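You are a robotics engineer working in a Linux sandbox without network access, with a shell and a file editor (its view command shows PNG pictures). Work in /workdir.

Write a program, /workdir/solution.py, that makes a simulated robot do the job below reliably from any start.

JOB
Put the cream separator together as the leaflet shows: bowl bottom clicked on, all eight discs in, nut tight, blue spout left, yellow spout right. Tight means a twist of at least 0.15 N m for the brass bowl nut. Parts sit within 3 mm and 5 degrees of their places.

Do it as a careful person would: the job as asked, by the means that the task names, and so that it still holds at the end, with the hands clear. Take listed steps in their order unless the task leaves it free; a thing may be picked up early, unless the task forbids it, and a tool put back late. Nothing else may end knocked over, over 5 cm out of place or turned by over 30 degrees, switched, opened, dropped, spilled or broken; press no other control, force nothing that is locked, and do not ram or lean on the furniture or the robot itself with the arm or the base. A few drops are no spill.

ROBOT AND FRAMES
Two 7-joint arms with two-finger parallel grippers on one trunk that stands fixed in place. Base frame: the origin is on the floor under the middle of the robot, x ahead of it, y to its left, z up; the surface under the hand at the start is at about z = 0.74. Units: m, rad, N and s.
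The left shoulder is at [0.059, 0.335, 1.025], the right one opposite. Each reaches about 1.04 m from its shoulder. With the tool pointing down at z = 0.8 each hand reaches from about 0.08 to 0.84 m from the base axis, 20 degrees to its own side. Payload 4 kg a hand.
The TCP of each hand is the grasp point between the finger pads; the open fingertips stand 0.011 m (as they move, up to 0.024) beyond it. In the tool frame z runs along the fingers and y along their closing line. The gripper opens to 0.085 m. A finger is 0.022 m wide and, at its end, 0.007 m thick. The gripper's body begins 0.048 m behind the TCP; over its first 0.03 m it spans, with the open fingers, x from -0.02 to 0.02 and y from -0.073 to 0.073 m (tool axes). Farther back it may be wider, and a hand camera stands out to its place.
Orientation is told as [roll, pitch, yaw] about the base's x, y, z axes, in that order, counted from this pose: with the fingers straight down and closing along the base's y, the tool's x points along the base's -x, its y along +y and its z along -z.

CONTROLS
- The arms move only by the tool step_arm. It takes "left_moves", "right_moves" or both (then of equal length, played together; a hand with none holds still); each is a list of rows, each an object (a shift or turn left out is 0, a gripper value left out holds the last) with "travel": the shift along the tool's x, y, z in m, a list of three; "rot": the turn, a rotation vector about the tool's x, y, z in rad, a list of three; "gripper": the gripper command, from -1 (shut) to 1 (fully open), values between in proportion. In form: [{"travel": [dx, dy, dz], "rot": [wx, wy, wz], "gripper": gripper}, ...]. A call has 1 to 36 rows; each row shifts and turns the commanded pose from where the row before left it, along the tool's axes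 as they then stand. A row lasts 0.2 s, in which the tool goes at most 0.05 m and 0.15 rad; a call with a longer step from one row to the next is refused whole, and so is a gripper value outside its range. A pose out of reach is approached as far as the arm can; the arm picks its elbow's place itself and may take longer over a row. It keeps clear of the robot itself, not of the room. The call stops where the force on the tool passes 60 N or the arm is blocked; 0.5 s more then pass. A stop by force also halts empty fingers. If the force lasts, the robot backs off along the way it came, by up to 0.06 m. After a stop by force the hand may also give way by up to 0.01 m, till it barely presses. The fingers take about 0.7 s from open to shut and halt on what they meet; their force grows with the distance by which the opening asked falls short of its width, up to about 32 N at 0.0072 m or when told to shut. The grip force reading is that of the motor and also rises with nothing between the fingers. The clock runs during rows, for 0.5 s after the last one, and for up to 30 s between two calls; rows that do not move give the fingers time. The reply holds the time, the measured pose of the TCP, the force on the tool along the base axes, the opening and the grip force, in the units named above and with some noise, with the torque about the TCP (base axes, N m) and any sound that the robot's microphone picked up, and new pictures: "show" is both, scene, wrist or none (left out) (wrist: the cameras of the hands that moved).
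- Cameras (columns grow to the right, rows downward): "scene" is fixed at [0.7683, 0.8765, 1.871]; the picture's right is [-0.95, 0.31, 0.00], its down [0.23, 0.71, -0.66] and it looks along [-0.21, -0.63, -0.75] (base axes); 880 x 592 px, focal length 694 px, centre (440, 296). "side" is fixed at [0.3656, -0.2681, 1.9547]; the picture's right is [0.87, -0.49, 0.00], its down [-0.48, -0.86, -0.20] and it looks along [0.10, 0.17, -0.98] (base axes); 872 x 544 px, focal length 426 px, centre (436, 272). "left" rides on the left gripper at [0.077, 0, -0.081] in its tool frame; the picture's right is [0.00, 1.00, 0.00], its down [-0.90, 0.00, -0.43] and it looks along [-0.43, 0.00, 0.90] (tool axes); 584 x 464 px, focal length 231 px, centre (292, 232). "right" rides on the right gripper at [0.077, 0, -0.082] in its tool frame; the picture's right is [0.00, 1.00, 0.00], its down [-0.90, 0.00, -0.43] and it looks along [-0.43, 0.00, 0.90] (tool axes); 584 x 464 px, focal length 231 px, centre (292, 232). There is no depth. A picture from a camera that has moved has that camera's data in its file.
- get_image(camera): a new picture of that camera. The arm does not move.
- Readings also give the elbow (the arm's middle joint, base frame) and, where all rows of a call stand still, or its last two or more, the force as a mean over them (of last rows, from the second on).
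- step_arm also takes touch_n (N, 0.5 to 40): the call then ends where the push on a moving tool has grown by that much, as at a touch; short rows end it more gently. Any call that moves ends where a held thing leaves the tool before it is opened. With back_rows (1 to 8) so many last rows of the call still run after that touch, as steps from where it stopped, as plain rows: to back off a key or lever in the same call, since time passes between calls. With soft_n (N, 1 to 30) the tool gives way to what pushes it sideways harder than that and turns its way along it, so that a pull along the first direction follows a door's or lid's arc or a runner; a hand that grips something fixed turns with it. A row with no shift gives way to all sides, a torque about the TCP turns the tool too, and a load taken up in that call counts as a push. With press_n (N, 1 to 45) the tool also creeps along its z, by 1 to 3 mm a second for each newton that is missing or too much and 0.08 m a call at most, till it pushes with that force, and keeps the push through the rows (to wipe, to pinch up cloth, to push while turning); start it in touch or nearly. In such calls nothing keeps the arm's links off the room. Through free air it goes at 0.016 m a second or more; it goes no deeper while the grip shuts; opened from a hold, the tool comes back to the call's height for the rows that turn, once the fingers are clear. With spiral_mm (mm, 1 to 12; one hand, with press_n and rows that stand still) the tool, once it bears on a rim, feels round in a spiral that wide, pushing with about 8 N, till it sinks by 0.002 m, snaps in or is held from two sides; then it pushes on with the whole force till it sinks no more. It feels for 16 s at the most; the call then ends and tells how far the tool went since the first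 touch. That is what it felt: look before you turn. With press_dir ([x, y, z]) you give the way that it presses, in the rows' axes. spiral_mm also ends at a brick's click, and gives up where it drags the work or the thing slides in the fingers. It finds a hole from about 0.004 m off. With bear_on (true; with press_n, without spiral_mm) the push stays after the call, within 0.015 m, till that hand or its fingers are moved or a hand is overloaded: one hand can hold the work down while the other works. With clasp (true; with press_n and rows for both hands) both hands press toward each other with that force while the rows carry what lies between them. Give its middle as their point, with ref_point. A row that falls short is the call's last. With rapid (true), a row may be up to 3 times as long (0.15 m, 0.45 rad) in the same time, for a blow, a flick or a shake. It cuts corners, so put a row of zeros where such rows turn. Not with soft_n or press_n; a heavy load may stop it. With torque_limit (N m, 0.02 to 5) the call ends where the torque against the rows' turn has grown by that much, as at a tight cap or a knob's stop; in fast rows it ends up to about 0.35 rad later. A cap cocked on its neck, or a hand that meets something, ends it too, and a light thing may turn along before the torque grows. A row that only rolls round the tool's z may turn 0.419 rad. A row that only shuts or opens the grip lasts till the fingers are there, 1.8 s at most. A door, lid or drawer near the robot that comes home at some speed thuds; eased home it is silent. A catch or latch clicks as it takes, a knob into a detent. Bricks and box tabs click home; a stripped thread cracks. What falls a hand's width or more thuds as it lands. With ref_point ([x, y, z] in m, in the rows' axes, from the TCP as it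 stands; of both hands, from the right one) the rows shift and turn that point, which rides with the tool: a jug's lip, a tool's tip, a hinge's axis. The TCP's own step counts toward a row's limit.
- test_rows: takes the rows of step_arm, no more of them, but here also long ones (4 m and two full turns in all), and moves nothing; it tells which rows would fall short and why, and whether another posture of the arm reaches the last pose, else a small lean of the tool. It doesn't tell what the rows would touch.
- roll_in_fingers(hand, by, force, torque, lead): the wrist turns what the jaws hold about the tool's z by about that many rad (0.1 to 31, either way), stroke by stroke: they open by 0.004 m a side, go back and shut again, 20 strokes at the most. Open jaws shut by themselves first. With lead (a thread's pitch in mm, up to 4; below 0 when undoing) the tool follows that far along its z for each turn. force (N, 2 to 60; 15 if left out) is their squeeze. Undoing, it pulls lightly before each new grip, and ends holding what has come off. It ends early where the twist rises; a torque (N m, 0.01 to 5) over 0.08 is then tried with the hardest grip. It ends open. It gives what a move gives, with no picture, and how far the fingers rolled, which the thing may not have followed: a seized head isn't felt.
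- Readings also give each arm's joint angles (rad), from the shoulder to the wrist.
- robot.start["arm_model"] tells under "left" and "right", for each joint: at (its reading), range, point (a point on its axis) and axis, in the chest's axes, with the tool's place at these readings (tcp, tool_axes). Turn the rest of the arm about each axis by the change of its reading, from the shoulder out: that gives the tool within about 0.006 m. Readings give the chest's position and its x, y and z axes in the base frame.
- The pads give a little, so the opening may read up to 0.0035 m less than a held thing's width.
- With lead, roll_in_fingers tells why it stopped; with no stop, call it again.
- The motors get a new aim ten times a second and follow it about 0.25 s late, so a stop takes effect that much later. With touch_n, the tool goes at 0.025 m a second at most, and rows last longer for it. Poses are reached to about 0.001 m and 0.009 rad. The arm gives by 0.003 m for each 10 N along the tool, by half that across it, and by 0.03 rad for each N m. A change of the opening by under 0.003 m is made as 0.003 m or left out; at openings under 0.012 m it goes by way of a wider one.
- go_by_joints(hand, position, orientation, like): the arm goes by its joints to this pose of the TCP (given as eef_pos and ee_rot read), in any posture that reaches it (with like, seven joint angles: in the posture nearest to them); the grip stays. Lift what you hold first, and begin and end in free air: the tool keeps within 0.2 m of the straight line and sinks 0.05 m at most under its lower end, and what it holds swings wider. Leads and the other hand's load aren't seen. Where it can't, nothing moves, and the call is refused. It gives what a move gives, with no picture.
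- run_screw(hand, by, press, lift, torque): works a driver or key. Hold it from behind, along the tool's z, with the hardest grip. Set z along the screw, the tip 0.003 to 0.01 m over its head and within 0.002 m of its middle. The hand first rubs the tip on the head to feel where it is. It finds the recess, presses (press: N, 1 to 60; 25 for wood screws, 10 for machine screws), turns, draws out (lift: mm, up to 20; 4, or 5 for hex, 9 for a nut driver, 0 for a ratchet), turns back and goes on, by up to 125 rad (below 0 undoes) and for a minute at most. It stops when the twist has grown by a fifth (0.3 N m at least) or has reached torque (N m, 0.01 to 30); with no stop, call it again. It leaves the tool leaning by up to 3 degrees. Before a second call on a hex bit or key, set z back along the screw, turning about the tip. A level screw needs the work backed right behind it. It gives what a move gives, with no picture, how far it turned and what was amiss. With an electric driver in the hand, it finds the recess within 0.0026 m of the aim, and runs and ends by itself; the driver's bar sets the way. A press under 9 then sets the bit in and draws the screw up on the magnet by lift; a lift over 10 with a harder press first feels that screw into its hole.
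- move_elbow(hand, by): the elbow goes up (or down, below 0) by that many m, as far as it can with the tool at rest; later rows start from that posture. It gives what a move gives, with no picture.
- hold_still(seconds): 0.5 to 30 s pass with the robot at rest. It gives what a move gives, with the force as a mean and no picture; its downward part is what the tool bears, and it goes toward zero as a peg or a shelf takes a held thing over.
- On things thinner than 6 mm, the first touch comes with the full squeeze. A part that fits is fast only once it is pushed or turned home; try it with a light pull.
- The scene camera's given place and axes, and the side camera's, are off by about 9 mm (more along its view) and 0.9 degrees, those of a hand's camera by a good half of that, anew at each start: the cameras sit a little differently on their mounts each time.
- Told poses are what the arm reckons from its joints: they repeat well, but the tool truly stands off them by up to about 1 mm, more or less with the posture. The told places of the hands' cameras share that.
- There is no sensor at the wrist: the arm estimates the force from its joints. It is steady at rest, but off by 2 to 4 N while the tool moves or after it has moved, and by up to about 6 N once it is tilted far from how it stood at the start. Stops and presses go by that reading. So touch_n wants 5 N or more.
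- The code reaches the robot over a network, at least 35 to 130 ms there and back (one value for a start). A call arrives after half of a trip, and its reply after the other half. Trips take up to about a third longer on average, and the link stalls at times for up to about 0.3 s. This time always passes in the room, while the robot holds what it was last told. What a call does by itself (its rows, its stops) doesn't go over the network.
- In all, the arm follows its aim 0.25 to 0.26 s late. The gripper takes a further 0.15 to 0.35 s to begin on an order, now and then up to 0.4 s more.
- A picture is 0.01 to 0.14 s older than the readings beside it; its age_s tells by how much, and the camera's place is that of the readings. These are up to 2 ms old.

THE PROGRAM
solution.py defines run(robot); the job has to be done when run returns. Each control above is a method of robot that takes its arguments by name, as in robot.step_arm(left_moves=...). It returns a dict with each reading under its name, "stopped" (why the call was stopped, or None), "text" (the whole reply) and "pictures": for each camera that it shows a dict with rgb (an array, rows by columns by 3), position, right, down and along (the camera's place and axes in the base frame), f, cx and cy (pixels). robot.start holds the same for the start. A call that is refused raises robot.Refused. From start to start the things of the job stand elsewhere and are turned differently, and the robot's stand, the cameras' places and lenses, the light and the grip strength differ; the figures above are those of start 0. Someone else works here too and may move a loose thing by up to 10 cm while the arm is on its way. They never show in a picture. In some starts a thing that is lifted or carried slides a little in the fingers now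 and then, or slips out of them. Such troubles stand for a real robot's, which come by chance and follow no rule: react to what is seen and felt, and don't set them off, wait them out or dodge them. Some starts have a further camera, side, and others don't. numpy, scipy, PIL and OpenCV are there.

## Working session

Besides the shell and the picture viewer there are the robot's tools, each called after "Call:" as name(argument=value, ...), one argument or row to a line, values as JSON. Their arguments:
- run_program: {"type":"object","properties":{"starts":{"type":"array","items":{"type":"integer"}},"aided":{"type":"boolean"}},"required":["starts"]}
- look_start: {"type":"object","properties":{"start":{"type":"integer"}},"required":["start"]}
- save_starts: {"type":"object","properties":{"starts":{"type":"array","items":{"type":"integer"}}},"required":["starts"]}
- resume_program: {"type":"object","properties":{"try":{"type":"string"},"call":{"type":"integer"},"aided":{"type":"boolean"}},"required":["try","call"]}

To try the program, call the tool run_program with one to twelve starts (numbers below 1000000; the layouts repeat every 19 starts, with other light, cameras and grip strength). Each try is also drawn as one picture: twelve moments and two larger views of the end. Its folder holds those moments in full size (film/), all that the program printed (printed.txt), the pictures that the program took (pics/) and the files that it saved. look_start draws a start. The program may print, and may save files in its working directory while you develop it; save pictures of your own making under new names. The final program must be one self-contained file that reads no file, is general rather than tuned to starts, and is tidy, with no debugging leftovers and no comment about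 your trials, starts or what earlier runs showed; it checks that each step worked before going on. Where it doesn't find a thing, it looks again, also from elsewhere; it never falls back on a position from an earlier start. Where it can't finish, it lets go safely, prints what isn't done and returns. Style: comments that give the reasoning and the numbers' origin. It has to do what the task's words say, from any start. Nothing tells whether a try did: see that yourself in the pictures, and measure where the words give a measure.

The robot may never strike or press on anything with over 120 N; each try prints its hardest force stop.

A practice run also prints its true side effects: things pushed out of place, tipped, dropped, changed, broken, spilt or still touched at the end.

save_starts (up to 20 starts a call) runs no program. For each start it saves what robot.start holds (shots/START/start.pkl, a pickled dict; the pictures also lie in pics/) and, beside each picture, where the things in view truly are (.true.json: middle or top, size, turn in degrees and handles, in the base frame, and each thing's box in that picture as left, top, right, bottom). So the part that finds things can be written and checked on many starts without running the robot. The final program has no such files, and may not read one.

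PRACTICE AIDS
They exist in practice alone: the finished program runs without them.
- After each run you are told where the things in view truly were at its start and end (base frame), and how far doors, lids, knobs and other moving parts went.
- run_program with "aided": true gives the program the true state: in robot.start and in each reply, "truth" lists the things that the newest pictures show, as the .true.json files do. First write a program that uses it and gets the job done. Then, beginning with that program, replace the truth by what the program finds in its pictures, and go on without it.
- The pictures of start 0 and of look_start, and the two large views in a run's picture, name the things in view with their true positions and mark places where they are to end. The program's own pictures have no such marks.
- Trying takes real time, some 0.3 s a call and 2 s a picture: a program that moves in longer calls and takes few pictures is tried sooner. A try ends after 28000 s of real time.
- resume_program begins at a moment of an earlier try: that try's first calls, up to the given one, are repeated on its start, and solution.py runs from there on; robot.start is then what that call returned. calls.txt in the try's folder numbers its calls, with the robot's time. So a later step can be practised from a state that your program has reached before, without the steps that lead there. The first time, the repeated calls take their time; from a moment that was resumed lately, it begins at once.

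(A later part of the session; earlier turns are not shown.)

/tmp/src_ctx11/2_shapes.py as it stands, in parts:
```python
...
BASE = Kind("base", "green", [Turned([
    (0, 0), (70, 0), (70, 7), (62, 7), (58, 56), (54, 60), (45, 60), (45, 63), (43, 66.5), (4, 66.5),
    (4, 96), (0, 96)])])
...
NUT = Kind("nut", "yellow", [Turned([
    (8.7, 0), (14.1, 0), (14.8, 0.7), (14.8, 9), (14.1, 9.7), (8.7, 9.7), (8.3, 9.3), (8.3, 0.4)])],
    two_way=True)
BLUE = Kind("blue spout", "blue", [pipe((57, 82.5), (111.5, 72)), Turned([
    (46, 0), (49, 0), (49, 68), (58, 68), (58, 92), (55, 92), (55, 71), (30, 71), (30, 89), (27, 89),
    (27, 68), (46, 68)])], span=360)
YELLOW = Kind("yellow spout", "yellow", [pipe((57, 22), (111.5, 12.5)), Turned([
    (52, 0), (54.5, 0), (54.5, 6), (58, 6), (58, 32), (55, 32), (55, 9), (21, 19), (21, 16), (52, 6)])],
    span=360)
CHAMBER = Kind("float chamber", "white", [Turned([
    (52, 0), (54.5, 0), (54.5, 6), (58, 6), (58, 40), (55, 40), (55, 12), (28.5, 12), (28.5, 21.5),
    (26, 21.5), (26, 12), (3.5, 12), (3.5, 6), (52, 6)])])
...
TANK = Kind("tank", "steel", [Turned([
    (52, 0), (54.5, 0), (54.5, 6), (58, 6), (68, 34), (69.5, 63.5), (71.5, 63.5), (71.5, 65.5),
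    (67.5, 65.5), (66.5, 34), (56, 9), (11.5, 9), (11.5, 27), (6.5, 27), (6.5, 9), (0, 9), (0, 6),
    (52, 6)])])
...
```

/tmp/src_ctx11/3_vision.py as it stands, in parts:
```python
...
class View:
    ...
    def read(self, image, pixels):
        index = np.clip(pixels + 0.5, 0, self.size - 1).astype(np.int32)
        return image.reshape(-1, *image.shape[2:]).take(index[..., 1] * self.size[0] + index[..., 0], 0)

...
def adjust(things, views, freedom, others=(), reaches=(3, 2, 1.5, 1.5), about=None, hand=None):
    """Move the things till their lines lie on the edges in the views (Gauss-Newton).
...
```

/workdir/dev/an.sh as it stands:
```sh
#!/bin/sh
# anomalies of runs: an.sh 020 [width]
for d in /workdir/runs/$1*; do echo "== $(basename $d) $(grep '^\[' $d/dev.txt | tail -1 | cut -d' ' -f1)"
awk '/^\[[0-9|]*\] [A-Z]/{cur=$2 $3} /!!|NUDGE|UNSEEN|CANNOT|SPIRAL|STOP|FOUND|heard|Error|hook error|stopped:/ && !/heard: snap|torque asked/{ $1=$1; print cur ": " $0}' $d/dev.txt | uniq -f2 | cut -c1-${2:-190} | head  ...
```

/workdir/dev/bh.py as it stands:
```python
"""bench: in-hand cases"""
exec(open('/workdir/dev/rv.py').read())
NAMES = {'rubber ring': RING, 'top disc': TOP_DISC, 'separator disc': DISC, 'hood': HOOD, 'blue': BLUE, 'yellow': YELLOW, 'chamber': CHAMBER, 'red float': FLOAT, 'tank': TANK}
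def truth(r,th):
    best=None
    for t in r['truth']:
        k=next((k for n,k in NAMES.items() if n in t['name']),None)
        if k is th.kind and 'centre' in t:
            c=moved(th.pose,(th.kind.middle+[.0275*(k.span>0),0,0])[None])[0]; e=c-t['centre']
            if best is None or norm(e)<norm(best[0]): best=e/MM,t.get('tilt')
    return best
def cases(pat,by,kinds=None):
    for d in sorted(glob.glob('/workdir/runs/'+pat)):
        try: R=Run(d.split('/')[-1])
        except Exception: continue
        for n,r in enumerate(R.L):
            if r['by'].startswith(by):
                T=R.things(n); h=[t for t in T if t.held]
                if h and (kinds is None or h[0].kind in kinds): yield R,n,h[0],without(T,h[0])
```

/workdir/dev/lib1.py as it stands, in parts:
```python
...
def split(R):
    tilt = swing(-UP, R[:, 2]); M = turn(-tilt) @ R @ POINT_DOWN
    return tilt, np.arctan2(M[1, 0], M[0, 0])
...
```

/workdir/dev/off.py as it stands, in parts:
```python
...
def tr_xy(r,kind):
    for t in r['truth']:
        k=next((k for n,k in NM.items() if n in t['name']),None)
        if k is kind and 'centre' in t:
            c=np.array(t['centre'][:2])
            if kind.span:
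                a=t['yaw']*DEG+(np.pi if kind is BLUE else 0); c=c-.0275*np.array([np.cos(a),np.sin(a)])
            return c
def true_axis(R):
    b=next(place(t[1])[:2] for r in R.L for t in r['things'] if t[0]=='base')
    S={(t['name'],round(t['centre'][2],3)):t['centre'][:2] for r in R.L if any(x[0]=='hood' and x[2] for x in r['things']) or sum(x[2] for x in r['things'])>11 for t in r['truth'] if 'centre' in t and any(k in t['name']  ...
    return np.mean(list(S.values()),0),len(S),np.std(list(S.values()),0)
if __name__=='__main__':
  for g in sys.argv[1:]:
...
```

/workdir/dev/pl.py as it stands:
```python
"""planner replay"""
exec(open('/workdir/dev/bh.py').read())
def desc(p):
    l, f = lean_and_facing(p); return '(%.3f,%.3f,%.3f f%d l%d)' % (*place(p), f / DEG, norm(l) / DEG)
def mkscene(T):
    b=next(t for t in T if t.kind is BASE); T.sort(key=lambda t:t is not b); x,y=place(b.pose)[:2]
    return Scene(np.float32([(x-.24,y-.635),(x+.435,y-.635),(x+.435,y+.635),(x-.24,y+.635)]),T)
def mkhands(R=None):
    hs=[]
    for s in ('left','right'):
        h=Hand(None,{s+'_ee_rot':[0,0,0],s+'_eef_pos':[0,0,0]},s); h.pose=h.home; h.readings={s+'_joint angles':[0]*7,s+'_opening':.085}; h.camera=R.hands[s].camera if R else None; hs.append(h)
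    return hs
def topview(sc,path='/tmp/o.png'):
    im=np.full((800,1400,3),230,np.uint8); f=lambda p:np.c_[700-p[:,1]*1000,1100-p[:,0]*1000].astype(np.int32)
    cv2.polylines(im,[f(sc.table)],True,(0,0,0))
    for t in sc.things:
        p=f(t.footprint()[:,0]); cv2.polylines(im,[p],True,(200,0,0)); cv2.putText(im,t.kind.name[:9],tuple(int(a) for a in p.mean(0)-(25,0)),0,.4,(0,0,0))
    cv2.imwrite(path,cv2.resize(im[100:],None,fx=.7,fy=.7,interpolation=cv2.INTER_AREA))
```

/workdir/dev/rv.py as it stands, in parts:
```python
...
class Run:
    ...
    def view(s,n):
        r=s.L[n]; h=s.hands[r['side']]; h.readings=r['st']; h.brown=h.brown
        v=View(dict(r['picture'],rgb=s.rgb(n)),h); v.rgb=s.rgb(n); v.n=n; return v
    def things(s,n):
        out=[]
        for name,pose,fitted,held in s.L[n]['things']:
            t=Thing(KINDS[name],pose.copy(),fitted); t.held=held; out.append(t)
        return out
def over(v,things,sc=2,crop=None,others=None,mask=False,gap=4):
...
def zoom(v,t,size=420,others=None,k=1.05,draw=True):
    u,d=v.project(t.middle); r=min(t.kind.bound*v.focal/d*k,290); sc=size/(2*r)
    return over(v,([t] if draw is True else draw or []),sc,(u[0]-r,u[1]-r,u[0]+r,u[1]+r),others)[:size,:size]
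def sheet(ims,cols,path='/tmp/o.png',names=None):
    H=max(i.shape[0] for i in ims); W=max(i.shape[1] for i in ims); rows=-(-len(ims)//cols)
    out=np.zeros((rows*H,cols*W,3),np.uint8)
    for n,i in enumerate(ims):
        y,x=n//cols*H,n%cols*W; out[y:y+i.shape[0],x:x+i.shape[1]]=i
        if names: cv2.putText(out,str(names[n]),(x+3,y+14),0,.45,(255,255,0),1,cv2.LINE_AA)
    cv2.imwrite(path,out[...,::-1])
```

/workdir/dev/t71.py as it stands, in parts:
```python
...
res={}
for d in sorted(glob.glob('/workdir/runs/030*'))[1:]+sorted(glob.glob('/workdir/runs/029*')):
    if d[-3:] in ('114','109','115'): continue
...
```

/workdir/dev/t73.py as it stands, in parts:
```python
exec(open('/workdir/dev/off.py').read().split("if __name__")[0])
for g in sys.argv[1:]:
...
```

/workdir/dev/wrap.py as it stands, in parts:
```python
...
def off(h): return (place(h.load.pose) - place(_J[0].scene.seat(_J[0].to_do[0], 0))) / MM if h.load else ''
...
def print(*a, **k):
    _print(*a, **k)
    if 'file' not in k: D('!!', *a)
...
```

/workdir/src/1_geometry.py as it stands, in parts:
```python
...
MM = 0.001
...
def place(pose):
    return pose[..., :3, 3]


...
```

```bash
cd /workdir; for s in 122 136; do awk '/FLOAT CHAMBER/{p=1} p' runs/034_start$s/dev.txt | grep -v inspect | cut -c1-175 | sed 's/^\[[0-9|]*\] *//' | grep -v "^held\|^NOLOW"; echo; done
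```

```text
FLOAT CHAMBER right c0.0 (0.653,-0.236,0.788 f0 l0) (0.539,-0.135,0.960 f0 l0)  seat
fingers 0.79 v138 err [ 0.3  0.4 -0.4] tilt 0.7/1 op 4.1 chg [ 0.1 -0.1  0.6] 0.4
fingers 0.77 v139 err [1.  1.3 0.1] tilt 0.3/0 op 4.1 chg [-0.  -0.   0.3] 0.1
host 0.78 moved [-0.   0.3] at [538.3 -78.8]
lower  [ -0.2  -0.2 171.7] [ 0.1  0.5 -1.1]
fingers 0.76 v140 err [ 0.3  1.  -0.3] tilt 0.3/0 op 4.1 chg [-0.1 -0.1 -0. ] 0.1
check1 0.84 v141 off [-0.3 -0.1 -0.7] axis [0.1 0.6] tilt 0.7  seat err [0.7 0.9 0. ] tilt 0.0/0
check2 0.85 v142 off [-0.3 -0.1 -0.5] axis [0.1 0.5] tilt 0.4  seat err [0.7 0.9 0. ] tilt 0.0/0
FLOAT right c0.0 (0.539,-0.312,0.778 f0 l0) (0.538,-0.079,0.963 f0 l0)  seat
fingers 0.62 v145 err [0.9 1.  0.2] tilt 0.4/0 op 15.7 chg [-0.  -0.6  0.2] 0.2
fingers 0.66 v146 err [ 1.6  0.9 -0.2] tilt 0.4/1 op 15.7 chg [ 0.1 -0.  -0. ] 0.2
host 0.84 moved [0.3 0.1] at [538.6 -78.7]
lower  [  0.1  -0.2 184.5] [-1.1  0.4 -0.3]
fingers 0.61 v147 err [0.7 1.  0.1] tilt 0.5/1 op 15.7 chg [ 0.1 -0.  -0. ] 0.2
check1 0.80 v148 off [0.4 0.1 2.3] axis [0.4 0.1] tilt 0.3  seat err [ 0.6  0.3 -0. ] tilt 0.0/0
check2 0.80 v149 off [-0.1  0.2  1.6] axis [-0.1  0.2] tilt 0.9  seat err [ 0.6  0.3 -0. ] tilt 0.0/0
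TANK right c0.0 (0.643,-0.530,0.809 f0 l4) (0.539,-0.148,1.015 f0 l4)  seat
fingers 0.75 v152 err [ 1.5 -0.   1.2] tilt 0.3/1 op 2.9 chg [ 2.5  0.4 -2.4] 0.4
fingers 0.76 v153 err [0.9 0.6 0.8] tilt 0.6/1 op 2.9 chg [-0.4 -0.1  0.7] 0.3
host 0.84 moved [-0.1 -0.2] at [538.5 -78.9]
lower  [  0.   -0.5 206.5] [-0.7  1.4  0.6]
fingers 0.78 v154 err [1.1 0.7 0.6] tilt 0.3/0 op 2.9 chg [-0.2 -0.4  0.2] 0.4
check1 0.76 v155 off [ 0.3 -0.2 -0.5] axis [ 0.3 -0.2] tilt 0.1  seat err [ 0.5  1.1 -0.2] tilt 0.0/0
check2 0.79 v156 off [ 0.1 -0.1 -0.6] axis [ 0.1 -0.1] tilt 0.2  seat err [ 0.5  1.1 -0.2] tilt 0.0/0
PLUG right c0.0 (0.380,0.080,0.828 f45 l0) (0.539,-0.079,1.043 f0 l0)  seat
fingers 0.66 v159 no truth op 22.0 chg [-0.4 -0.   0. ] 0.9
fingers 0.65 v160 no truth op 22.0 chg [-0.1 -0.1  0.1] 0.0
host 0.72 moved [0.2 0. ] at [538.7 -78.9]
lower  [  0.4   0.2 215. ] [-0.9  1.3 -0.5]
fingers 0.56 v161 no truth op 22.0 chg [-0.2  0.1  0.1] 0.4
check1 0.55 v162 off [ 0.1 -0.  -0.2] axis [ 0.1 -0. ] tilt 0.9  seat no truth
check2 0.60 v163 off [-0.1 -0.  -0.5] axis [-0.1 -0. ] tilt 0.8  seat no truth
SIGHT blue turned -4.0 [-0.7 -0.9] v164 | amber [-0.7 -0.1] blue [-0.7 -1.6] y-94 float [-0.7 -0.1] tank [ 0.3 -0.1] yell [0.3 0.4] y-90
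SIGHT blue turned -4.0 [-0.6 -1.2] v165 | amber [-0.7 -0.1] blue [-0.7 -1.6] y-94 float [-0.7 -0.1] tank [ 0.3 -0.1] yell [0.3 0.4] y-90
turned op 18.8 [-1.6 -2.8 -2.2] [ 0.6 -0.8  1.7]
SIGHT yell turned 1.9 [-0.8  0.3] v166 | amber [-1.7 -0.1] blue [-1.2 -0.6] y-91 float [-2.7 -0.1] tank [-0.7 -0.1] yell [-1.7  1.3] y-88
turned op 18.3 [ 0.3  1.2 -1.3] [ 0.8 -0.9 -0.8]
SIGHT blue turned -1.0 [-0.8 -1.1] v167 | amber [-2.7  0.9] blue [-1.7 -0.6] y-92 float [-2.7 -0.1] tank [-1.7  0.9] yell [-2.2  1.4] y-89
SIGHT yell turned 1.0 [-1.2  0.4] v168 | amber [-2.7  0.9] blue [-1.7 -0.6] y-92 float [-2.7 -0.1] tank [-1.7  0.9] yell [-2.2  1.4] y-89
check1 0.83 v169 off [-1.5  0.6 -0.5] axis [-1.5  0.5] tilt 0.3  seat err [ 1.8 -0.9 -0.3] tilt 0.0/0
check2 0.81 v170 off [-1.4  1.  -0.8] axis [-1.3  1. ] tilt 0.3  seat err [ 1.8 -0.9 -0.3] tilt 0.0/0
!! The separator is put together.
END peak MB 227 cpu 106

FLOAT CHAMBER right c0.1 (0.700,-0.219,0.788 f-30 l0) (0.608,-0.030,0.960 f-30 l0)  seat
fingers 0.76 v135 err [-0.2  0.6 -0.8] tilt 0.4/0 op 3.6 chg [0.  0.5 0. ] 0.3
fingers 0.77 v136 err [-0.5  0.9 -0.7] tilt 0.4/1 op 3.6 chg [0.1 0.  0.2] 0.2
host 0.76 moved [0.5 0.8] at [636.9  19.9]
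lower  [ -0.   -0.3 171.9] [0.  1.3 2. ]
fingers 0.77 v137 err [-0.4  1.2 -0.3] tilt 0.1/0 op 3.6 chg [-0.  -0.  -0.1] 0.1
check1 0.86 v138 off [-0.3 -0.5 -0.8] axis [-0.3 -0.5] tilt 0.2  seat err [-1.1  0.9  0. ] tilt 0.0/0
check2 0.88 v139 off [-0.2 -0.6 -0.6] axis [-0.2 -0.6] tilt 0.2  seat err [-1.1  0.9  0. ] tilt 0.0/0
FLOAT right c1.1 (0.775,-0.012,0.779 f59 l29) (0.632,0.015,0.964 f45 l29)  seat
fingers 0.43 v142 err [-1.1 -0.5 -0.7] tilt 0.5/0 op 15.9 chg [ 1.1 -0.   0.2] 0.7
fingers 0.48 v143 err [-1.  -0.5 -0.5] tilt 0.1/0 op 15.9 chg [ 0.1  0.  -0.1] 0.3
host 0.79 moved [ 0.2 -0.7] at [637.1  19.2]
lower  [  0.1  -0.  184.6] [ 0.1 -0.9  2.2]
fingers 0.47 v144 err [-0.3  0.3 -0. ] tilt 1.6/0 op 15.9 chg [1.1 0.1 0.4] 1.7
check1 0.75 v145 off [-0.2 -1.3  1.7] axis [-0.2 -1.3] tilt 1.6  seat err [-0.9  0.2 -0. ] tilt 0.0/0
check2 0.75 v146 off [ 0.1 -1.1  1.3] axis [ 0.1 -1.1] tilt 0.6  seat err [-0.9  0.2 -0. ] tilt 0.0/0
TANK right c0.6 (0.849,-0.420,0.807 f-16 l30) (0.648,-0.050,1.013 f13 l30)  seat
fingers 0.79 v149 err [-0.8  0.3  0.3] tilt 1.7/2 op 4.0 chg [ 0.   0.6 -3.1] 1.4
fingers 0.78 v150 err [-0.9 -1.  -0.2] tilt 0.4/1 op 4.0 chg [-0.1 -0.   0.1] 0.4
host 0.81 moved [-0.6  0.6] at [636.5  19.8]
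lower  [  0.1   0.1 206.1] [ 1.9 -1.2  4. ]
fingers 0.79 v151 err [-1.  -0.5 -0.3] tilt 0.1/0 op 4.0 chg [-0.1 -0.1  0.2] 0.1
check1 0.79 v152 off [-1.1  0.3 -0.6] axis [-1.1  0.3] tilt 0.1  seat err [-0.5 -0.2 -0.2] tilt 0.0/0
check2 0.83 v153 off [-0.8  0.1 -0.8] axis [-0.8  0.1] tilt 0.2  seat err [-0.5 -0.2 -0.2] tilt 0.0/0
PLUG right c0.9 (0.595,-0.096,0.823 f59 l45) (0.625,0.017,1.038 f15 l45)  seat
UNFOLD right [-0.5  0.   0.1  1.6 -0.   1.5  0.6]
fingers 0.61 v157 no truth op 22.0 chg [0.5 0.1 0.3] 0.1
fingers 0.68 v158 no truth op 22.0 chg [ 0.4 -0.   0.3] 0.7
host 0.74 moved [-0.6 -0.5] at [635.9  19.2]
lower  [  0.2  -0.2 215. ] [ 0.5 -1.   2.6]
fingers 0.64 v159 no truth op 22.0 chg [0.2 0.  0.3] 0.6
check1 0.63 v160 off [-0.9 -0.1 -0.3] axis [-1.  -0.1] tilt 0.9  seat no truth
check2 0.66 v161 off [-0.5  0.2 -1.7] axis [-0.7  0.3] tilt 0.4  seat no truth
SIGHT blue turned -0.8 [ 0.6 -1.4] v162 | amber [ 0.1 -0.2] blue [ 0.7 -0.7] y-91 float [ 1.1 -0.2] tank [-0.9 -0.2] yell [1.7 0.2] y-87
SIGHT yell turned 2.6 [ 1.3 -0.4] v163 | amber [ 0.1 -0.2] blue [ 0.7 -0.7] y-91 float [ 1.1 -0.2] tank [-0.9 -0.2] yell [1.7 0.2] y-87
!! The separator is put together.
END peak MB 227 cpu 102
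```

```bash
cd /workdir; cat src/3_vision.py | sed -n 60,213p; cat > dev/t74.py <<'E'
exec(open('/workdir/dev/pl.py').read())
R=Run('034*136'); ims=[]
for n in (162,163):
    v=R.view(n); T=[t for t in R.things(n) if t.fitted]; ims.append(over(v,T,1.2))
sheet(ims,2)
E
python dev/t74.py
```

```text
            hand.camera = inverse(hand.measured) @ self.told
        self.hand, self.tool, self.opening = hand, self.told @ inverse(hand.camera), hand.opening
        self.focal = picture["f"]
        self.centre = np.array([picture["cx"], picture["cy"]]) - 0.5  # counted in pixels' middles
        self.size = np.array(picture["rgb"].shape[1::-1])

        image = cv2.GaussianBlur(np.float32(picture["rgb"]), (0, 0), 0.7)
        dx, dy = (cv2.Sobel(image, cv2.CV_32F, *way, scale=1 / 8) for way in ((1, 0), (0, 1)))
        # The doubled angle of each edge, as a vector whose length is near 1 where it is distinct.
        doubled = np.dstack([(dx * dx - dy * dy).sum(2), (2 * dx * dy).sum(2)]) \
            / ((dx * dx + dy * dy).sum(2, keepdims=True) + 6 ** 2)
        self.sharp, self.soft = np.float16(doubled), np.float16(cv2.GaussianBlur(doubled, (0, 0), 2))
        self.image = np.uint8(image + 0.5)
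        self.mask_fingers()

    @cached_property
    def paints(self):
        """How well each pixel fits each paint, from 0 to 255."""
        logs = np.log(np.float32(np.dstack([self.image, self.image.mean(2)])) + 6)
        tones = np.dstack([logs[..., 0] - logs[..., 1], logs[..., 2] - logs[..., 1], logs[..., 3]])
        # In front of the robot, most of what is seen is the table's top.
        pixels, _ = self.project(lattice(np.arange(0.42, 0.75, 0.01), spread(0.5, 0.01), [TABLE]))
        pixels = pixels[self.read(self.free, pixels)]
        if self.hand.brown is None or len(pixels) > 300:
            self.hand.brown = np.median(self.read(tones, pixels), 0)
        tones -= self.hand.brown
        # Its sheen changes slowly over the picture, so each pixel is set against the top near it.
        top = np.float32(self.free & (abs(tones) < (0.1, 0.1, 0.5)).all(2))[..., None]
        sums = cv2.blur(np.dstack([tones * top, top]), (121, 121))
        tones -= sums[..., :3] / (sums[..., 3:] + 0.03)
        return np.dstack([np.uint8(255 * fit) for fit in paints(*np.moveaxis(tones, 2, 0)).values()])

    def mask_fingers(self):
        """Mark as free what shows the room rather than the gripper or the picture's border."""
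        covered = np.zeros(self.size[::-1], np.uint8)
        for half, section in finger_pieces(self.opening):
            corners = np.array([(x, y, z) for x in (-half, half) for y, z in section])
            pixels, _ = self.project(moved(self.tool, corners))
            cv2.fillConvexPoly(covered, cv2.convexHull(pixels.round().astype(np.int32)), 1)
        self.free = np.cumsum(cv2.dilate(covered, np.ones((7, 7))), 0) == 0  # the hand rises from below
        self.free[[0, 1, -2, -1]] = self.free[:, [0, 1, -2, -1]] = False

    @property
    def pose(self):
        return self.told @ self.hand.mount

    @property
    def eye(self):
        return place(self.pose)

    def project(self, points):
        local = (points - self.eye) @ self.pose[:3, :3]
        depth = np.maximum(local[..., 2], 5 * MM)
        return local[..., :2] / depth[..., None] * self.focal + self.centre, depth

    def read(self, image, pixels):
        index = np.clip(pixels + 0.5, 0, self.size - 1).astype(np.int32)
        return image.reshape(-1, *image.shape[2:]).take(index[..., 1] * self.size[0] + index[..., 0], 0)

    def visible(self, points, directions, things):
        """The points of lines that the things don't hide, and the lines' normals in the picture."""
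        keep = self.read(self.free, self.project(points)[0])
        for thing in things:
            keep[keep] = ~thing.hides(points[keep], self.eye)
        points, directions = points[keep], directions[keep]
        along = unit(self.project(points + 0.1 * MM * directions)[0] - self.project(points)[0])
        return points, along[:, ::-1] * [1, -1]

    def lines(self, thing, others=(), gap=4):
        """The thing's visible lines, a point every so many pixels."""
        gap = gap * norm(thing.middle - self.eye) / self.focal
        return self.visible(*thing.lines(self.eye, gap), [thing, *others])

    def agreement(self, pixels, normals, soft=False):
        """For each point, 1 on a distinct edge that runs its way, -1 across one, 0 on none."""
        (x, y), edges = np.float32(normals.T), self.read(self.soft if soft else self.sharp, pixels)
        return edges[..., 0] * (x * x - y * y) + edges[..., 1] * (2 * x * y)

    def slide(self, points, normals, reach):
        """As edges(), but all points move as one: no line can then be taken for its neighbour."""
        slides, pixels = lattice(spread(reach, 1), spread(reach, 1)), self.project(points)[0]
        scores = np.concatenate([self.agreement(pixels + some[:, None], normals).sum(1) for some in batches(slides)])
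        distinct = scores.max() > 0.35 * (len(points) + FEW)
        return normals @ slides[scores.argmax()], np.full(len(points), float(distinct))

    def edges(self, points, normals, reach):
        """How far along each normal (pixels) the nearest distinct edge lies, and its weight."""
        steps = spread(reach + 1, 0.25)
        pixels = (self.project(points)[0][:, None] + steps[:, None] * normals[:, None]).astype(np.float32)
        samples = cv2.remap(np.float32(self.image), pixels, None, cv2.INTER_CUBIC)
        slope, steps = norm(samples[:, 4:] - samples[:, :-4]), steps[3:-3]
        before, here, after = slope[:, :-2], slope[:, 1:-1], slope[:, 2:]
        merit = (here >= before) * (here > after) * here / (here + 20) * np.exp(-(steps / reach) ** 2)
        best = np.arange(len(points)), merit.argmax(1)
        bend = np.minimum(before[best] - 2 * here[best] + after[best], -1e-6)
        offset = steps[best[1]] + np.clip(0.125 * (before[best] - after[best]) / bend, -0.25, 0.25)
        return offset, (merit[best] > 0) * here[best] ** 2 / (here[best] ** 2 + 15 ** 2)

    def band(self, points, normals):
        """As edges(), but for the middle of a red band within 9 mm."""
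        pixels, depths = self.project(points)
        steps = np.outer(self.focal / depths, spread(9 * MM, 0.25 * MM))
        pixels = pixels[:, None] + steps[..., None] * normals[:, None]
        red = self.read(self.paints, pixels)[..., PAINTS["red"]] / 255
        whole = self.read(self.free, pixels).all(1) & (red.mean(1) > 0.12)
        return (red * steps).sum(1) / (red.sum(1) + 1e-6), 1.0 * whole

    def misses(self, thing, others, reach):
        """Points on the thing, their normals, how far along these they are seen, and how surely."""
        if thing.kind is RING:  # its edges lie too close together to be told apart
            points, directions = Turned.ring(*RING.solids[0].corners.mean(0), 2 * MM)
            points, directions = moved(thing.pose, points), directions @ thing.pose[:3, :3].T
            points, normals = self.visible(points, directions, others)
            return points, normals, *self.band(points, normals)
        points, normals = self.lines(thing, others)
        if len(points) < 8:
            return points, normals, np.zeros(len(points)), np.zeros(len(points))
        return points, normals, *(self.slide if reach > 3 else self.edges)(points, normals, reach)


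def adjust(things, views, freedom, others=(), reaches=(3, 2, 1.5, 1.5), about=None, hand=None):
    """Move the things till their lines lie on the edges in the views (Gauss-Newton).

    freedom says how far a thing may be off, along and about the x, y and z of the frame "about";
    without one, those of the base, at the thing's middle. reaches tell for each round how many
    pixels away an edge is sought. With a hand, the mount of its camera is found too.
    """
    spreads = np.r_[np.tile(freedom, len(things)), [4 * MM] * 3, [0.6 * DEG] * 3] + 1e-9
    if hand is None:
        spreads[-6:] = 1e-9
    total = np.zeros(len(spreads))
    pivots = [frame(origin=thing.middle) if about is None else about for thing in things]
    for reach in reaches:
        matrix, vector = np.diag(spreads ** -2), -total / spreads ** 2
        for (number, thing), view in product(enumerate(things), views):
            points, normals, offsets, weights = view.misses(thing, without(others, thing), reach)
            weights = TRUST * weights / (1 + (offsets / (0.35 * reach)) ** 2)
            pixels, depths = view.project(points)
            axes, pivot = view.pose[:3, :3], pivots[number]
            sway = (normals * (pixels - view.centre)).sum(1)
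            slopes = np.c_[normals * view.focal, -sway] / depths[:, None] @ axes.T
            rows = np.c_[slopes @ pivot[:3, :3], np.cross(points - place(pivot), slopes) @ pivot[:3, :3],
                         -slopes @ axes, -np.cross(points - view.eye, slopes) @ axes]
            index = np.r_[6 * number:6 * number + 6, -6:0]
            matrix[np.ix_(index, index)] += rows.T @ (rows * weights[:, None])
            vector[index] += rows.T @ (weights * offsets)
        step = spreads * np.linalg.solve(matrix * np.outer(spreads, spreads), vector * spreads)
        total += step
        for thing, pivot, own in zip(things, pivots, step.reshape(-1, 6)):
            thing.pose = pivot @ motion(own) @ inverse(pivot) @ thing.pose
        if hand is not None:
            hand.mount = hand.mount @ motion(step[-6:])
```

View /tmp/o.png

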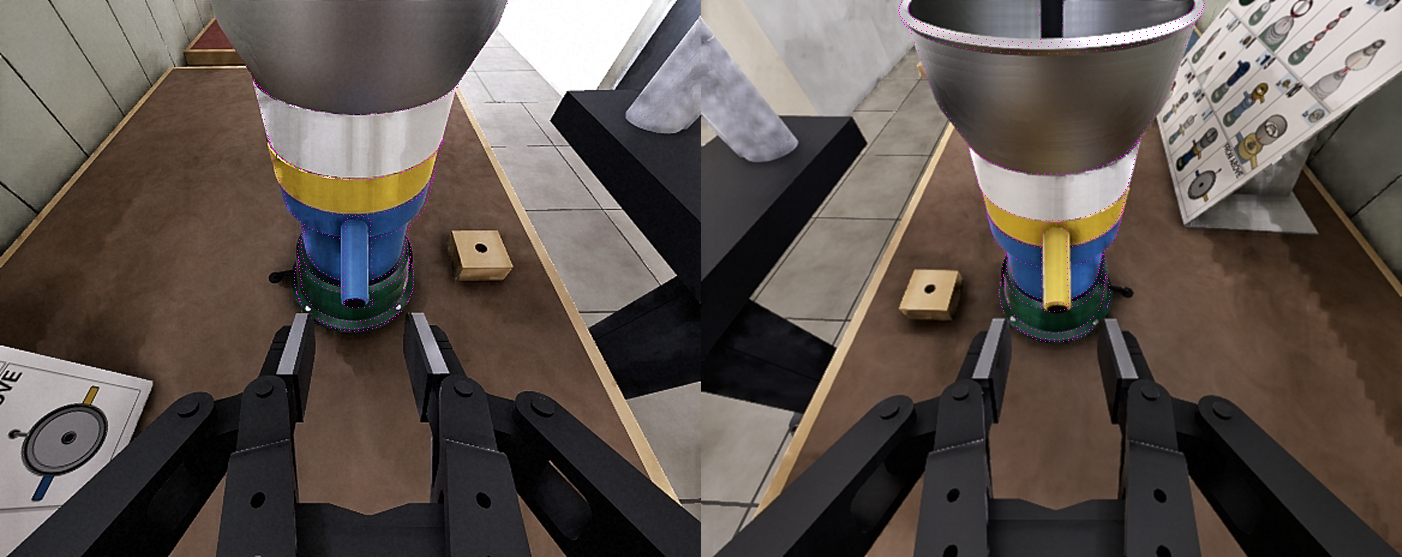

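```bash
cd /workdir; cat > dev/t75.py <<'E'
exec(open('/workdir/dev/off.py').read().split("if __name__")[0])
E=[];E2=[]
for d in sorted(glob.glob('/workdir/runs/034*')+glob.glob('/workdir/runs/030*')):
    try: R=Run(d.split('/')[-1]); ax,n,sd=true_axis(R)
    except Exception as e: continue
    ns=[i for i,r in enumerate(R.L) if r['by'].startswith('sight')]
    if len(ns)<2 or R.L[ns[-1]]['side']==R.L[ns[-2]]['side']: continue
    ns=ns[-2:]; views=[R.view(i) for i in ns]; T=[t for t in R.things(ns[-1]) if t.fitted]; base=[t for t in T if t.kind is BASE][0]
    P=[t for k in (BLUE,YELLOW,CHAMBER,TANK) for t in T if t.kind is k]
    O=[]; A=[]
    for v in views:
        S=[replace(t) for t in [base]+P]
        adjust(S,[v],[2*MM,2*MM,0,0,0,0],S,(4,2,1.5,1.5))
        O.append([(place(s.pose)-place(S[0].pose))[:2] for s in S[1:]]); A.append([place(s.pose)[:2]-ax for s in S])
    O=np.array(O); A=np.array(A); tr=np.array([tr_xy(R.L[ns[-1]],t.kind) if tr_xy(R.L[ns[-1]],t.kind) is not None else [np.nan]*2 for t in P])-ax
    e=(O.mean(0)-tr)*1000; E.append(e); E2.append((A.mean(0)[1:]-tr)*1000)
    print(d[-3:],'base',(A[:,0]*1000).ravel(),'err',e.ravel(),'abs',E2[-1].ravel())
E=np.array(E);E2=np.array(E2); print('rel mean',np.nanmean(E,0).ravel(),'sd',np.nanstd(E,0).ravel()); print('abs mean',np.nanmean(E2,0).ravel(),'sd',np.nanstd(E2,0).ravel())
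E
python dev/t75.py 2>/dev/null
```

```text
106 base [-0.6  0.7 -1.   0.2] err [ 1.4  0.5  0.6  0.2  1.1  0.   0.6 -0.6] abs [ 0.6  1.  -0.2  0.6  0.3  0.5 -0.2 -0.1]
108 base [-2.7 -1.5 -0.3 -1. ] err [ 0.9  0.7  1.2 -0.3  0.5 -0.   2.2 -0. ] abs [-0.6 -0.6 -0.3 -1.5 -1.  -1.3  0.7 -1.2]
109 base [-0.7 -0.1 -0.5 -0.5] err [ 1.   0.7  1.  -0.4 -4.  -2.   5.5  4.6] abs [ 0.4  0.4  0.4 -0.7 -4.6 -2.3  4.9  4.4]
112 base [-0.7 -0.3 -0.9  0.2] err [ 1.   0.1  0.5 -0.1  1.2  0.1  0.5  0. ] abs [ 0.2  0.  -0.3 -0.2  0.4  0.1 -0.3 -0. ]
113 base [ 0.2 -0.2  1.2 -0.1] err [-0.3  0.4 -0.6 -0.4 -0.5 -0.5  0.1  0.2] abs [ 0.4  0.3  0.2 -0.5  0.2 -0.7  0.8  0. ]
115 base [-1.2 -0.6 -1.2 -1.3] err [ 1.   0.1  1.6 -0.5  1.3  0.3  1.2  0.5] abs [-0.3 -0.8  0.3 -1.5  0.1 -0.6 -0.1 -0.5]
118 base [-0.3  0.3 -0.8  0.5] err [ 1.  -0.7  1.1 -1.1  1.1 -1.1  0.5 -0.5] abs [ 0.4 -0.2  0.5 -0.7  0.6 -0.7 -0.  -0.1]
119 base [-0.9 -0.1  0.8  0.1] err [ 0.6 -1.3 -0.  -1.   0.1 -0.4  0.7 -1. ] abs [ 0.5 -1.3 -0.1 -1.   0.  -0.4  0.6 -1. ]
120 base [-1.7 -0.6 -2.3  0.4] err [ 2.   0.4  1.4 -0.2  2.3 -0.4  2.   1. ] abs [ 0.   0.3 -0.5 -0.3  0.4 -0.4  0.   0.9]
122 base [-0.8  0.2 -1.   0.5] err [ 1.4 -0.3  1.4 -0.9  1.5 -1.   1.1 -0.9] abs [ 0.5  0.1  0.5 -0.6  0.6 -0.6  0.2 -0.5]
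123 base [-0.6 -1.8 -0.4 -0.1] err [ 0.3 -0.3  0.5 -0.4  0.6  0.1  0.7 -0. ] abs [-0.2 -1.3 -0.  -1.4  0.  -0.9  0.2 -1. ]
124 base [-0.4  0.1 -0.3 -0.7] err [ 1.  -0.9  0.7 -0.6  0.7 -0.8  1.  -0.7] abs [ 0.7 -1.2  0.3 -0.9  0.3 -1.1  0.6 -1. ]
126 base [-2.9 -0.7 -1.4 -1.1] err [1.2 0.4 0.4 0.5 1.7 0.1 2.  0.5] abs [-0.9 -0.5 -1.7 -0.4 -0.5 -0.9 -0.1 -0.4]
129 base [-0.1  1.4 -1.1  1.1] err [ 1.1  0.1  0.6 -0.4  0.1  0.1  0.2  0.2] abs [ 0.4  1.3 -0.1  0.8 -0.5  1.3 -0.4  1.5]
130 base [-0.4  0.7 -0.8  0.9] err [ 0.8  0.4  0.5 -1.   0.3  0.1  1.  -0.2] abs [ 0.2  1.2 -0.1 -0.2 -0.3  0.9  0.4  0.6]
135 base [ 0.6  0.4 -0.9  1.2] err [ 0.8  0.2  1.5  0.4  1.  -0.4  1.2  0.6] abs [0.6 0.9 1.4 1.2 0.9 0.4 1.1 1.4]
136 base [-0.6 -0.4 -0.9 -0. ] err [ 0.8  0.1  0.2 -0.8  0.9 -0.6  1.1 -0.2] abs [ 0.  -0.1 -0.6 -1.   0.1 -0.8  0.4 -0.4]
rel mean [ 0.9  0.   0.7 -0.4  0.6 -0.4  1.3  0.2] sd [0.5 0.5 0.6 0.5 1.3 0.6 1.2 1.2]
abs mean [ 0.2 -0.  -0.  -0.5 -0.2 -0.4  0.5  0.2] sd [0.4 0.8 0.6 0.7 1.2 0.8 1.2 1.3]
```

```bash
cd /workdir; cat > dev/t76.py <<'E'
exec(open('/workdir/dev/off.py').read().split("if __name__")[0])
E=[]
for d in sorted(glob.glob('/workdir/runs/034*')+glob.glob('/workdir/runs/030*')):
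    try: R=Run(d.split('/')[-1]); ax,n,sd=true_axis(R)
    except Exception as e: continue
    if not n: continue
    B=[(next(place(t[1])[:2] for t in r['things'] if t[0]=='base')-ax,any(x[0]=='blue spout' and x[2] for x in r['things'])) for r in R.L if r['things']]
    b=np.array([x for x,f in B if not f])*1000; u=np.unique(b.round(3),axis=0)
    E.append(np.r_[b[0],u.mean(0),np.median(u,0)]); print(d[-3:],E[-1],'n',len(u),'sd',u.std(0),'turned',open(d+'/dev.txt').read().count('turned op'))
print(np.mean(E,0),np.std(E,0))
E
python dev/t76.py 2>/dev/null; grep -c . runs/030_start109/dev.txt; tail -12 runs/030_start109/dev.txt | cut -c1-170
```

```text
106 [-0.3  0.4  0.7  0.5  0.7  0.4] n 19 sd [0.5 0.5] turned 0
107 [-1.2  1.1 -0.2  1.   0.   1.1] n 20 sd [0.6 0.5] turned 0
108 [ 0.1 -0.4 -0.3 -0.3 -0.3 -0.3] n 17 sd [0.4 0.3] turned 2
109 [ 0.1 -0.2  0.3 -0.2  0.3 -0.3] n 20 sd [0.4 0.3] turned 2
110 [ 0.3  0.2  0.7 -0.2  0.7 -0.3] n 18 sd [0.3 0.4] turned 0
111 [-0.9  0.  -0.2  0.5 -0.3  0.3] n 18 sd [0.5 0.6] turned 0
112 [-0.3  0.1  0.2 -0.3  0.2 -0.3] n 22 sd [0.3 0.4] turned 0
113 [ 1.1  0.   0.9 -0.2  1.  -0.1] n 23 sd [0.5 0.5] turned 0
115 [-0.4 -0.6 -0.2 -0.8 -0.1 -0.8] n 17 sd [0.5 0.4] turned 0
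118 [-0.1  0.2  0.3  0.1  0.3  0.1] n 19 sd [0.2 0.3] turned 0
119 [-0.5  0.3  0.2  0.4  0.2  0.5] n 18 sd [0.6 0.6] turned 0
120 [-1.4  1.  -0.5  1.  -0.3  1. ] n 19 sd [0.6 0.4] turned 0
122 [-0.7  0.6 -0.2  0.5 -0.2  0.4] n 18 sd [0.6 0.6] turned 2
123 [-1.  -0.3 -0.5 -0.1 -0.3 -0.1] n 18 sd [0.8 0.4] turned 0
124 [ 0.1 -0.3  0.1 -0.   0.   0.1] n 18 sd [0.7 0.4] turned 0
126 [-1.3 -0.5 -0.9 -0.5 -1.  -0.5] n 18 sd [0.6 0.6] turned 0
129 [0.  1.2 0.6 1.2 0.6 1.4] n 18 sd [0.5 0.5] turned 0
130 [-0.3  0.8  0.2  0.8  0.   0.8] n 19 sd [0.4 0.3] turned 2
135 [-0.1  0.3  0.2  1.1  0.2  1.1] n 22 sd [0.6 0.7] turned 0
136 [-1.5  0.1 -0.7 -0.1 -0.7 -0.1] n 18 sd [0.5 0.3] turned 0
[-0.4  0.2  0.   0.2  0.1  0.2] [0.6 0.5 0.5 0.6 0.5 0.6]
263
[1297|4869]   fingers 0.43 v173 no truth op 22.1 chg [ 0.1 -0.3  0. ] 0.6
[1301|4891]   check1 0.46 v174 off [ 0.1 -0.4 -0.2] axis [ 0.1 -0.4] tilt 0.5  seat no truth
[1305|4899]   check2 0.55 v175 off [ 0.2 -0.4 -0.2] axis [ 0.2 -0.4] tilt 0.6  seat no truth
[1316|4921]   SIGHT blue turned 3.1 [ 1.4 -0.1] v176 | amber [-0.6 -0.5] blue [1.9 0. ] y-87 float [ 0.4 -1.5] tank [-0.6 -0.5] yell [ 0.4 -0. ] y-90
[1317|4925]   SIGHT blue turned 3.1 [ 1.1 -0.6] v177 | amber [-0.6 -0.5] blue [1.9 0. ] y-87 float [ 0.4 -1.5] tank [-0.6 -0.5] yell [ 0.4 -0. ] y-90
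[1327|4969]   turned op 16.8 [2.4 0.4 2.8] [-0.1  4.  -1.1]
[1332|5022]   SIGHT yell turned -1.7 [ 0.7 -0.8] v178 | amber [ 0.4 -0.5] blue [ 1.9 -0. ] y-89 float [ 1.4 -1.5] tank [ 0.4 -0.5] yell [ 1.4 -0. ] y-92
[1341|5130]   turned op 16.8 [-0.8  0.6  2.4] [-5.1 -1.2 -2.8]
[1349|5221]   SIGHT blue turned -1.0 [ 0.5 -0.3] v179 | amber [6.4 1.5] blue [ 0.4 -1. ] y-90 float [4.4 0.5] tank [-4.6 -4.5] yell [ 0.4 -0. ] y-90
[1350|5224]   SIGHT yell turned 0.0 [ 1.1 -1. ] v180 | amber [6.4 1.5] blue [ 0.4 -1. ] y-90 float [4.4 0.5] tank [-4.6 -4.5] yell [ 0.4 -0. ] y-90
[1350|5224] !! The separator is put together.
[1359|5240] END peak MB 227 cpu 120
```

```bash
cd /workdir; dev/an.sh 034_start121 170 40; cat > dev/t77.py <<'E'
exec(open('/workdir/dev/pl.py').read())
R=Run('034*121')
for n in range(118,len(R.L)): print(n,R.L[n]['by'][:16],R.L[n]['side'][0],end=' | ')
T=R.things(150); nut=[t for t in T if t.kind is NUT][0]
ims=[zoom(R.view(n),nut,220,k=5,draw=False) for n in (124,125,126,127,150,151,152,153)]
sheet(ims,4)
E
python dev/t77.py
```

```text
== 034_start121 [1269|3204]
RUBBERRING: [192|425] !! rubber ring: stopped in row 16 (left hand): the held thing left the tool; the commanded pose is now the measured one
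RUBBERRING: [204|452] FOUND [('rubber ring', array([654.5, 111.8, 742.5]), 0, False)]
DISCleft: [351|741] !! disc: stopped in row 11 (left hand): the held thing left the tool; the commanded pose is now the measured one
DISCleft: [397|841] FOUND [('rubber ring', array([538. , -30.6, 817.5]), 0, False)]
DISCleft: [428|898] !! disc: the fingers shut to 0 mm, which isn't the disc
DISCleft: [695|1645] !! disc: stopped in row 10 (left hand): the held thing left the tool; the commanded pose is now the measured one
DISCleft: [753|1782] FOUND [('disc', array([418.8, 112.1, 753. ]), 0, False)]
DISCleft: [1081|2798] FOUND [('disc', array([538.2, -30.8, 836. ]), 0, False)]
DISCleft: [1168|2978] FOUND [('disc', array([ 661., -399., 753.]), 0, False)]
DISCright: [1184|3016] !! disc: not where it was: disc
DISCright: [1220|3098] FOUND [('disc', array([538.2, -30.8, 836. ]), 0, False)]
DISCright: [1264|3197] !! Gave up: the disc couldn't be put in. Not done: disc, top disc, hood, nut, blue spout, yellow spout, float chamber, float, tank, plug
118 take<bring l | 119 take<bring l | 120 aim<insert l | 121 insert<bring l | 122 look_at<look_rou l | 123 look_at<look_rou l | 124 look_at<search l | 125 look_at<search l | 126 look_at<search l | 127 look_at<search l | 128 look_at<search r | 129 look_at<search l | 130 look_at<search r | 131 look_at<search r | 132 look_at<search l | 133 look_at<search l | 134 look_at<search l | 135 look_at<search l | 136 look_at<search r | 137 look_at<search l | 138 look_at<search r | 139 look_at<search r | 140 look_at<search l | 141 look_at<search l | 142 look_at<search l | 143 look_at<search l | 144 look_at<search r | 145 look_at<search l | 146 look_at<search r | 147 look_at<look_rou r | 148 look_at<look_rou r | 149 look_at<look_rou r | 150 look_at<search r | 151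 look_at<search r | 152 look_at<search r | 153 look_at<search r | 154 look_at<search r | 155 look_at<search l | 156 look_at<search l | 157 look_at<search l | 158 look_at<search r | 159 look_at<search r | 160 look_at<search r | 161 look_at<search r | 162 look_at<search r | 163 look_at<search l | 164 look_at<search l | 165 look_at<search l | 
```

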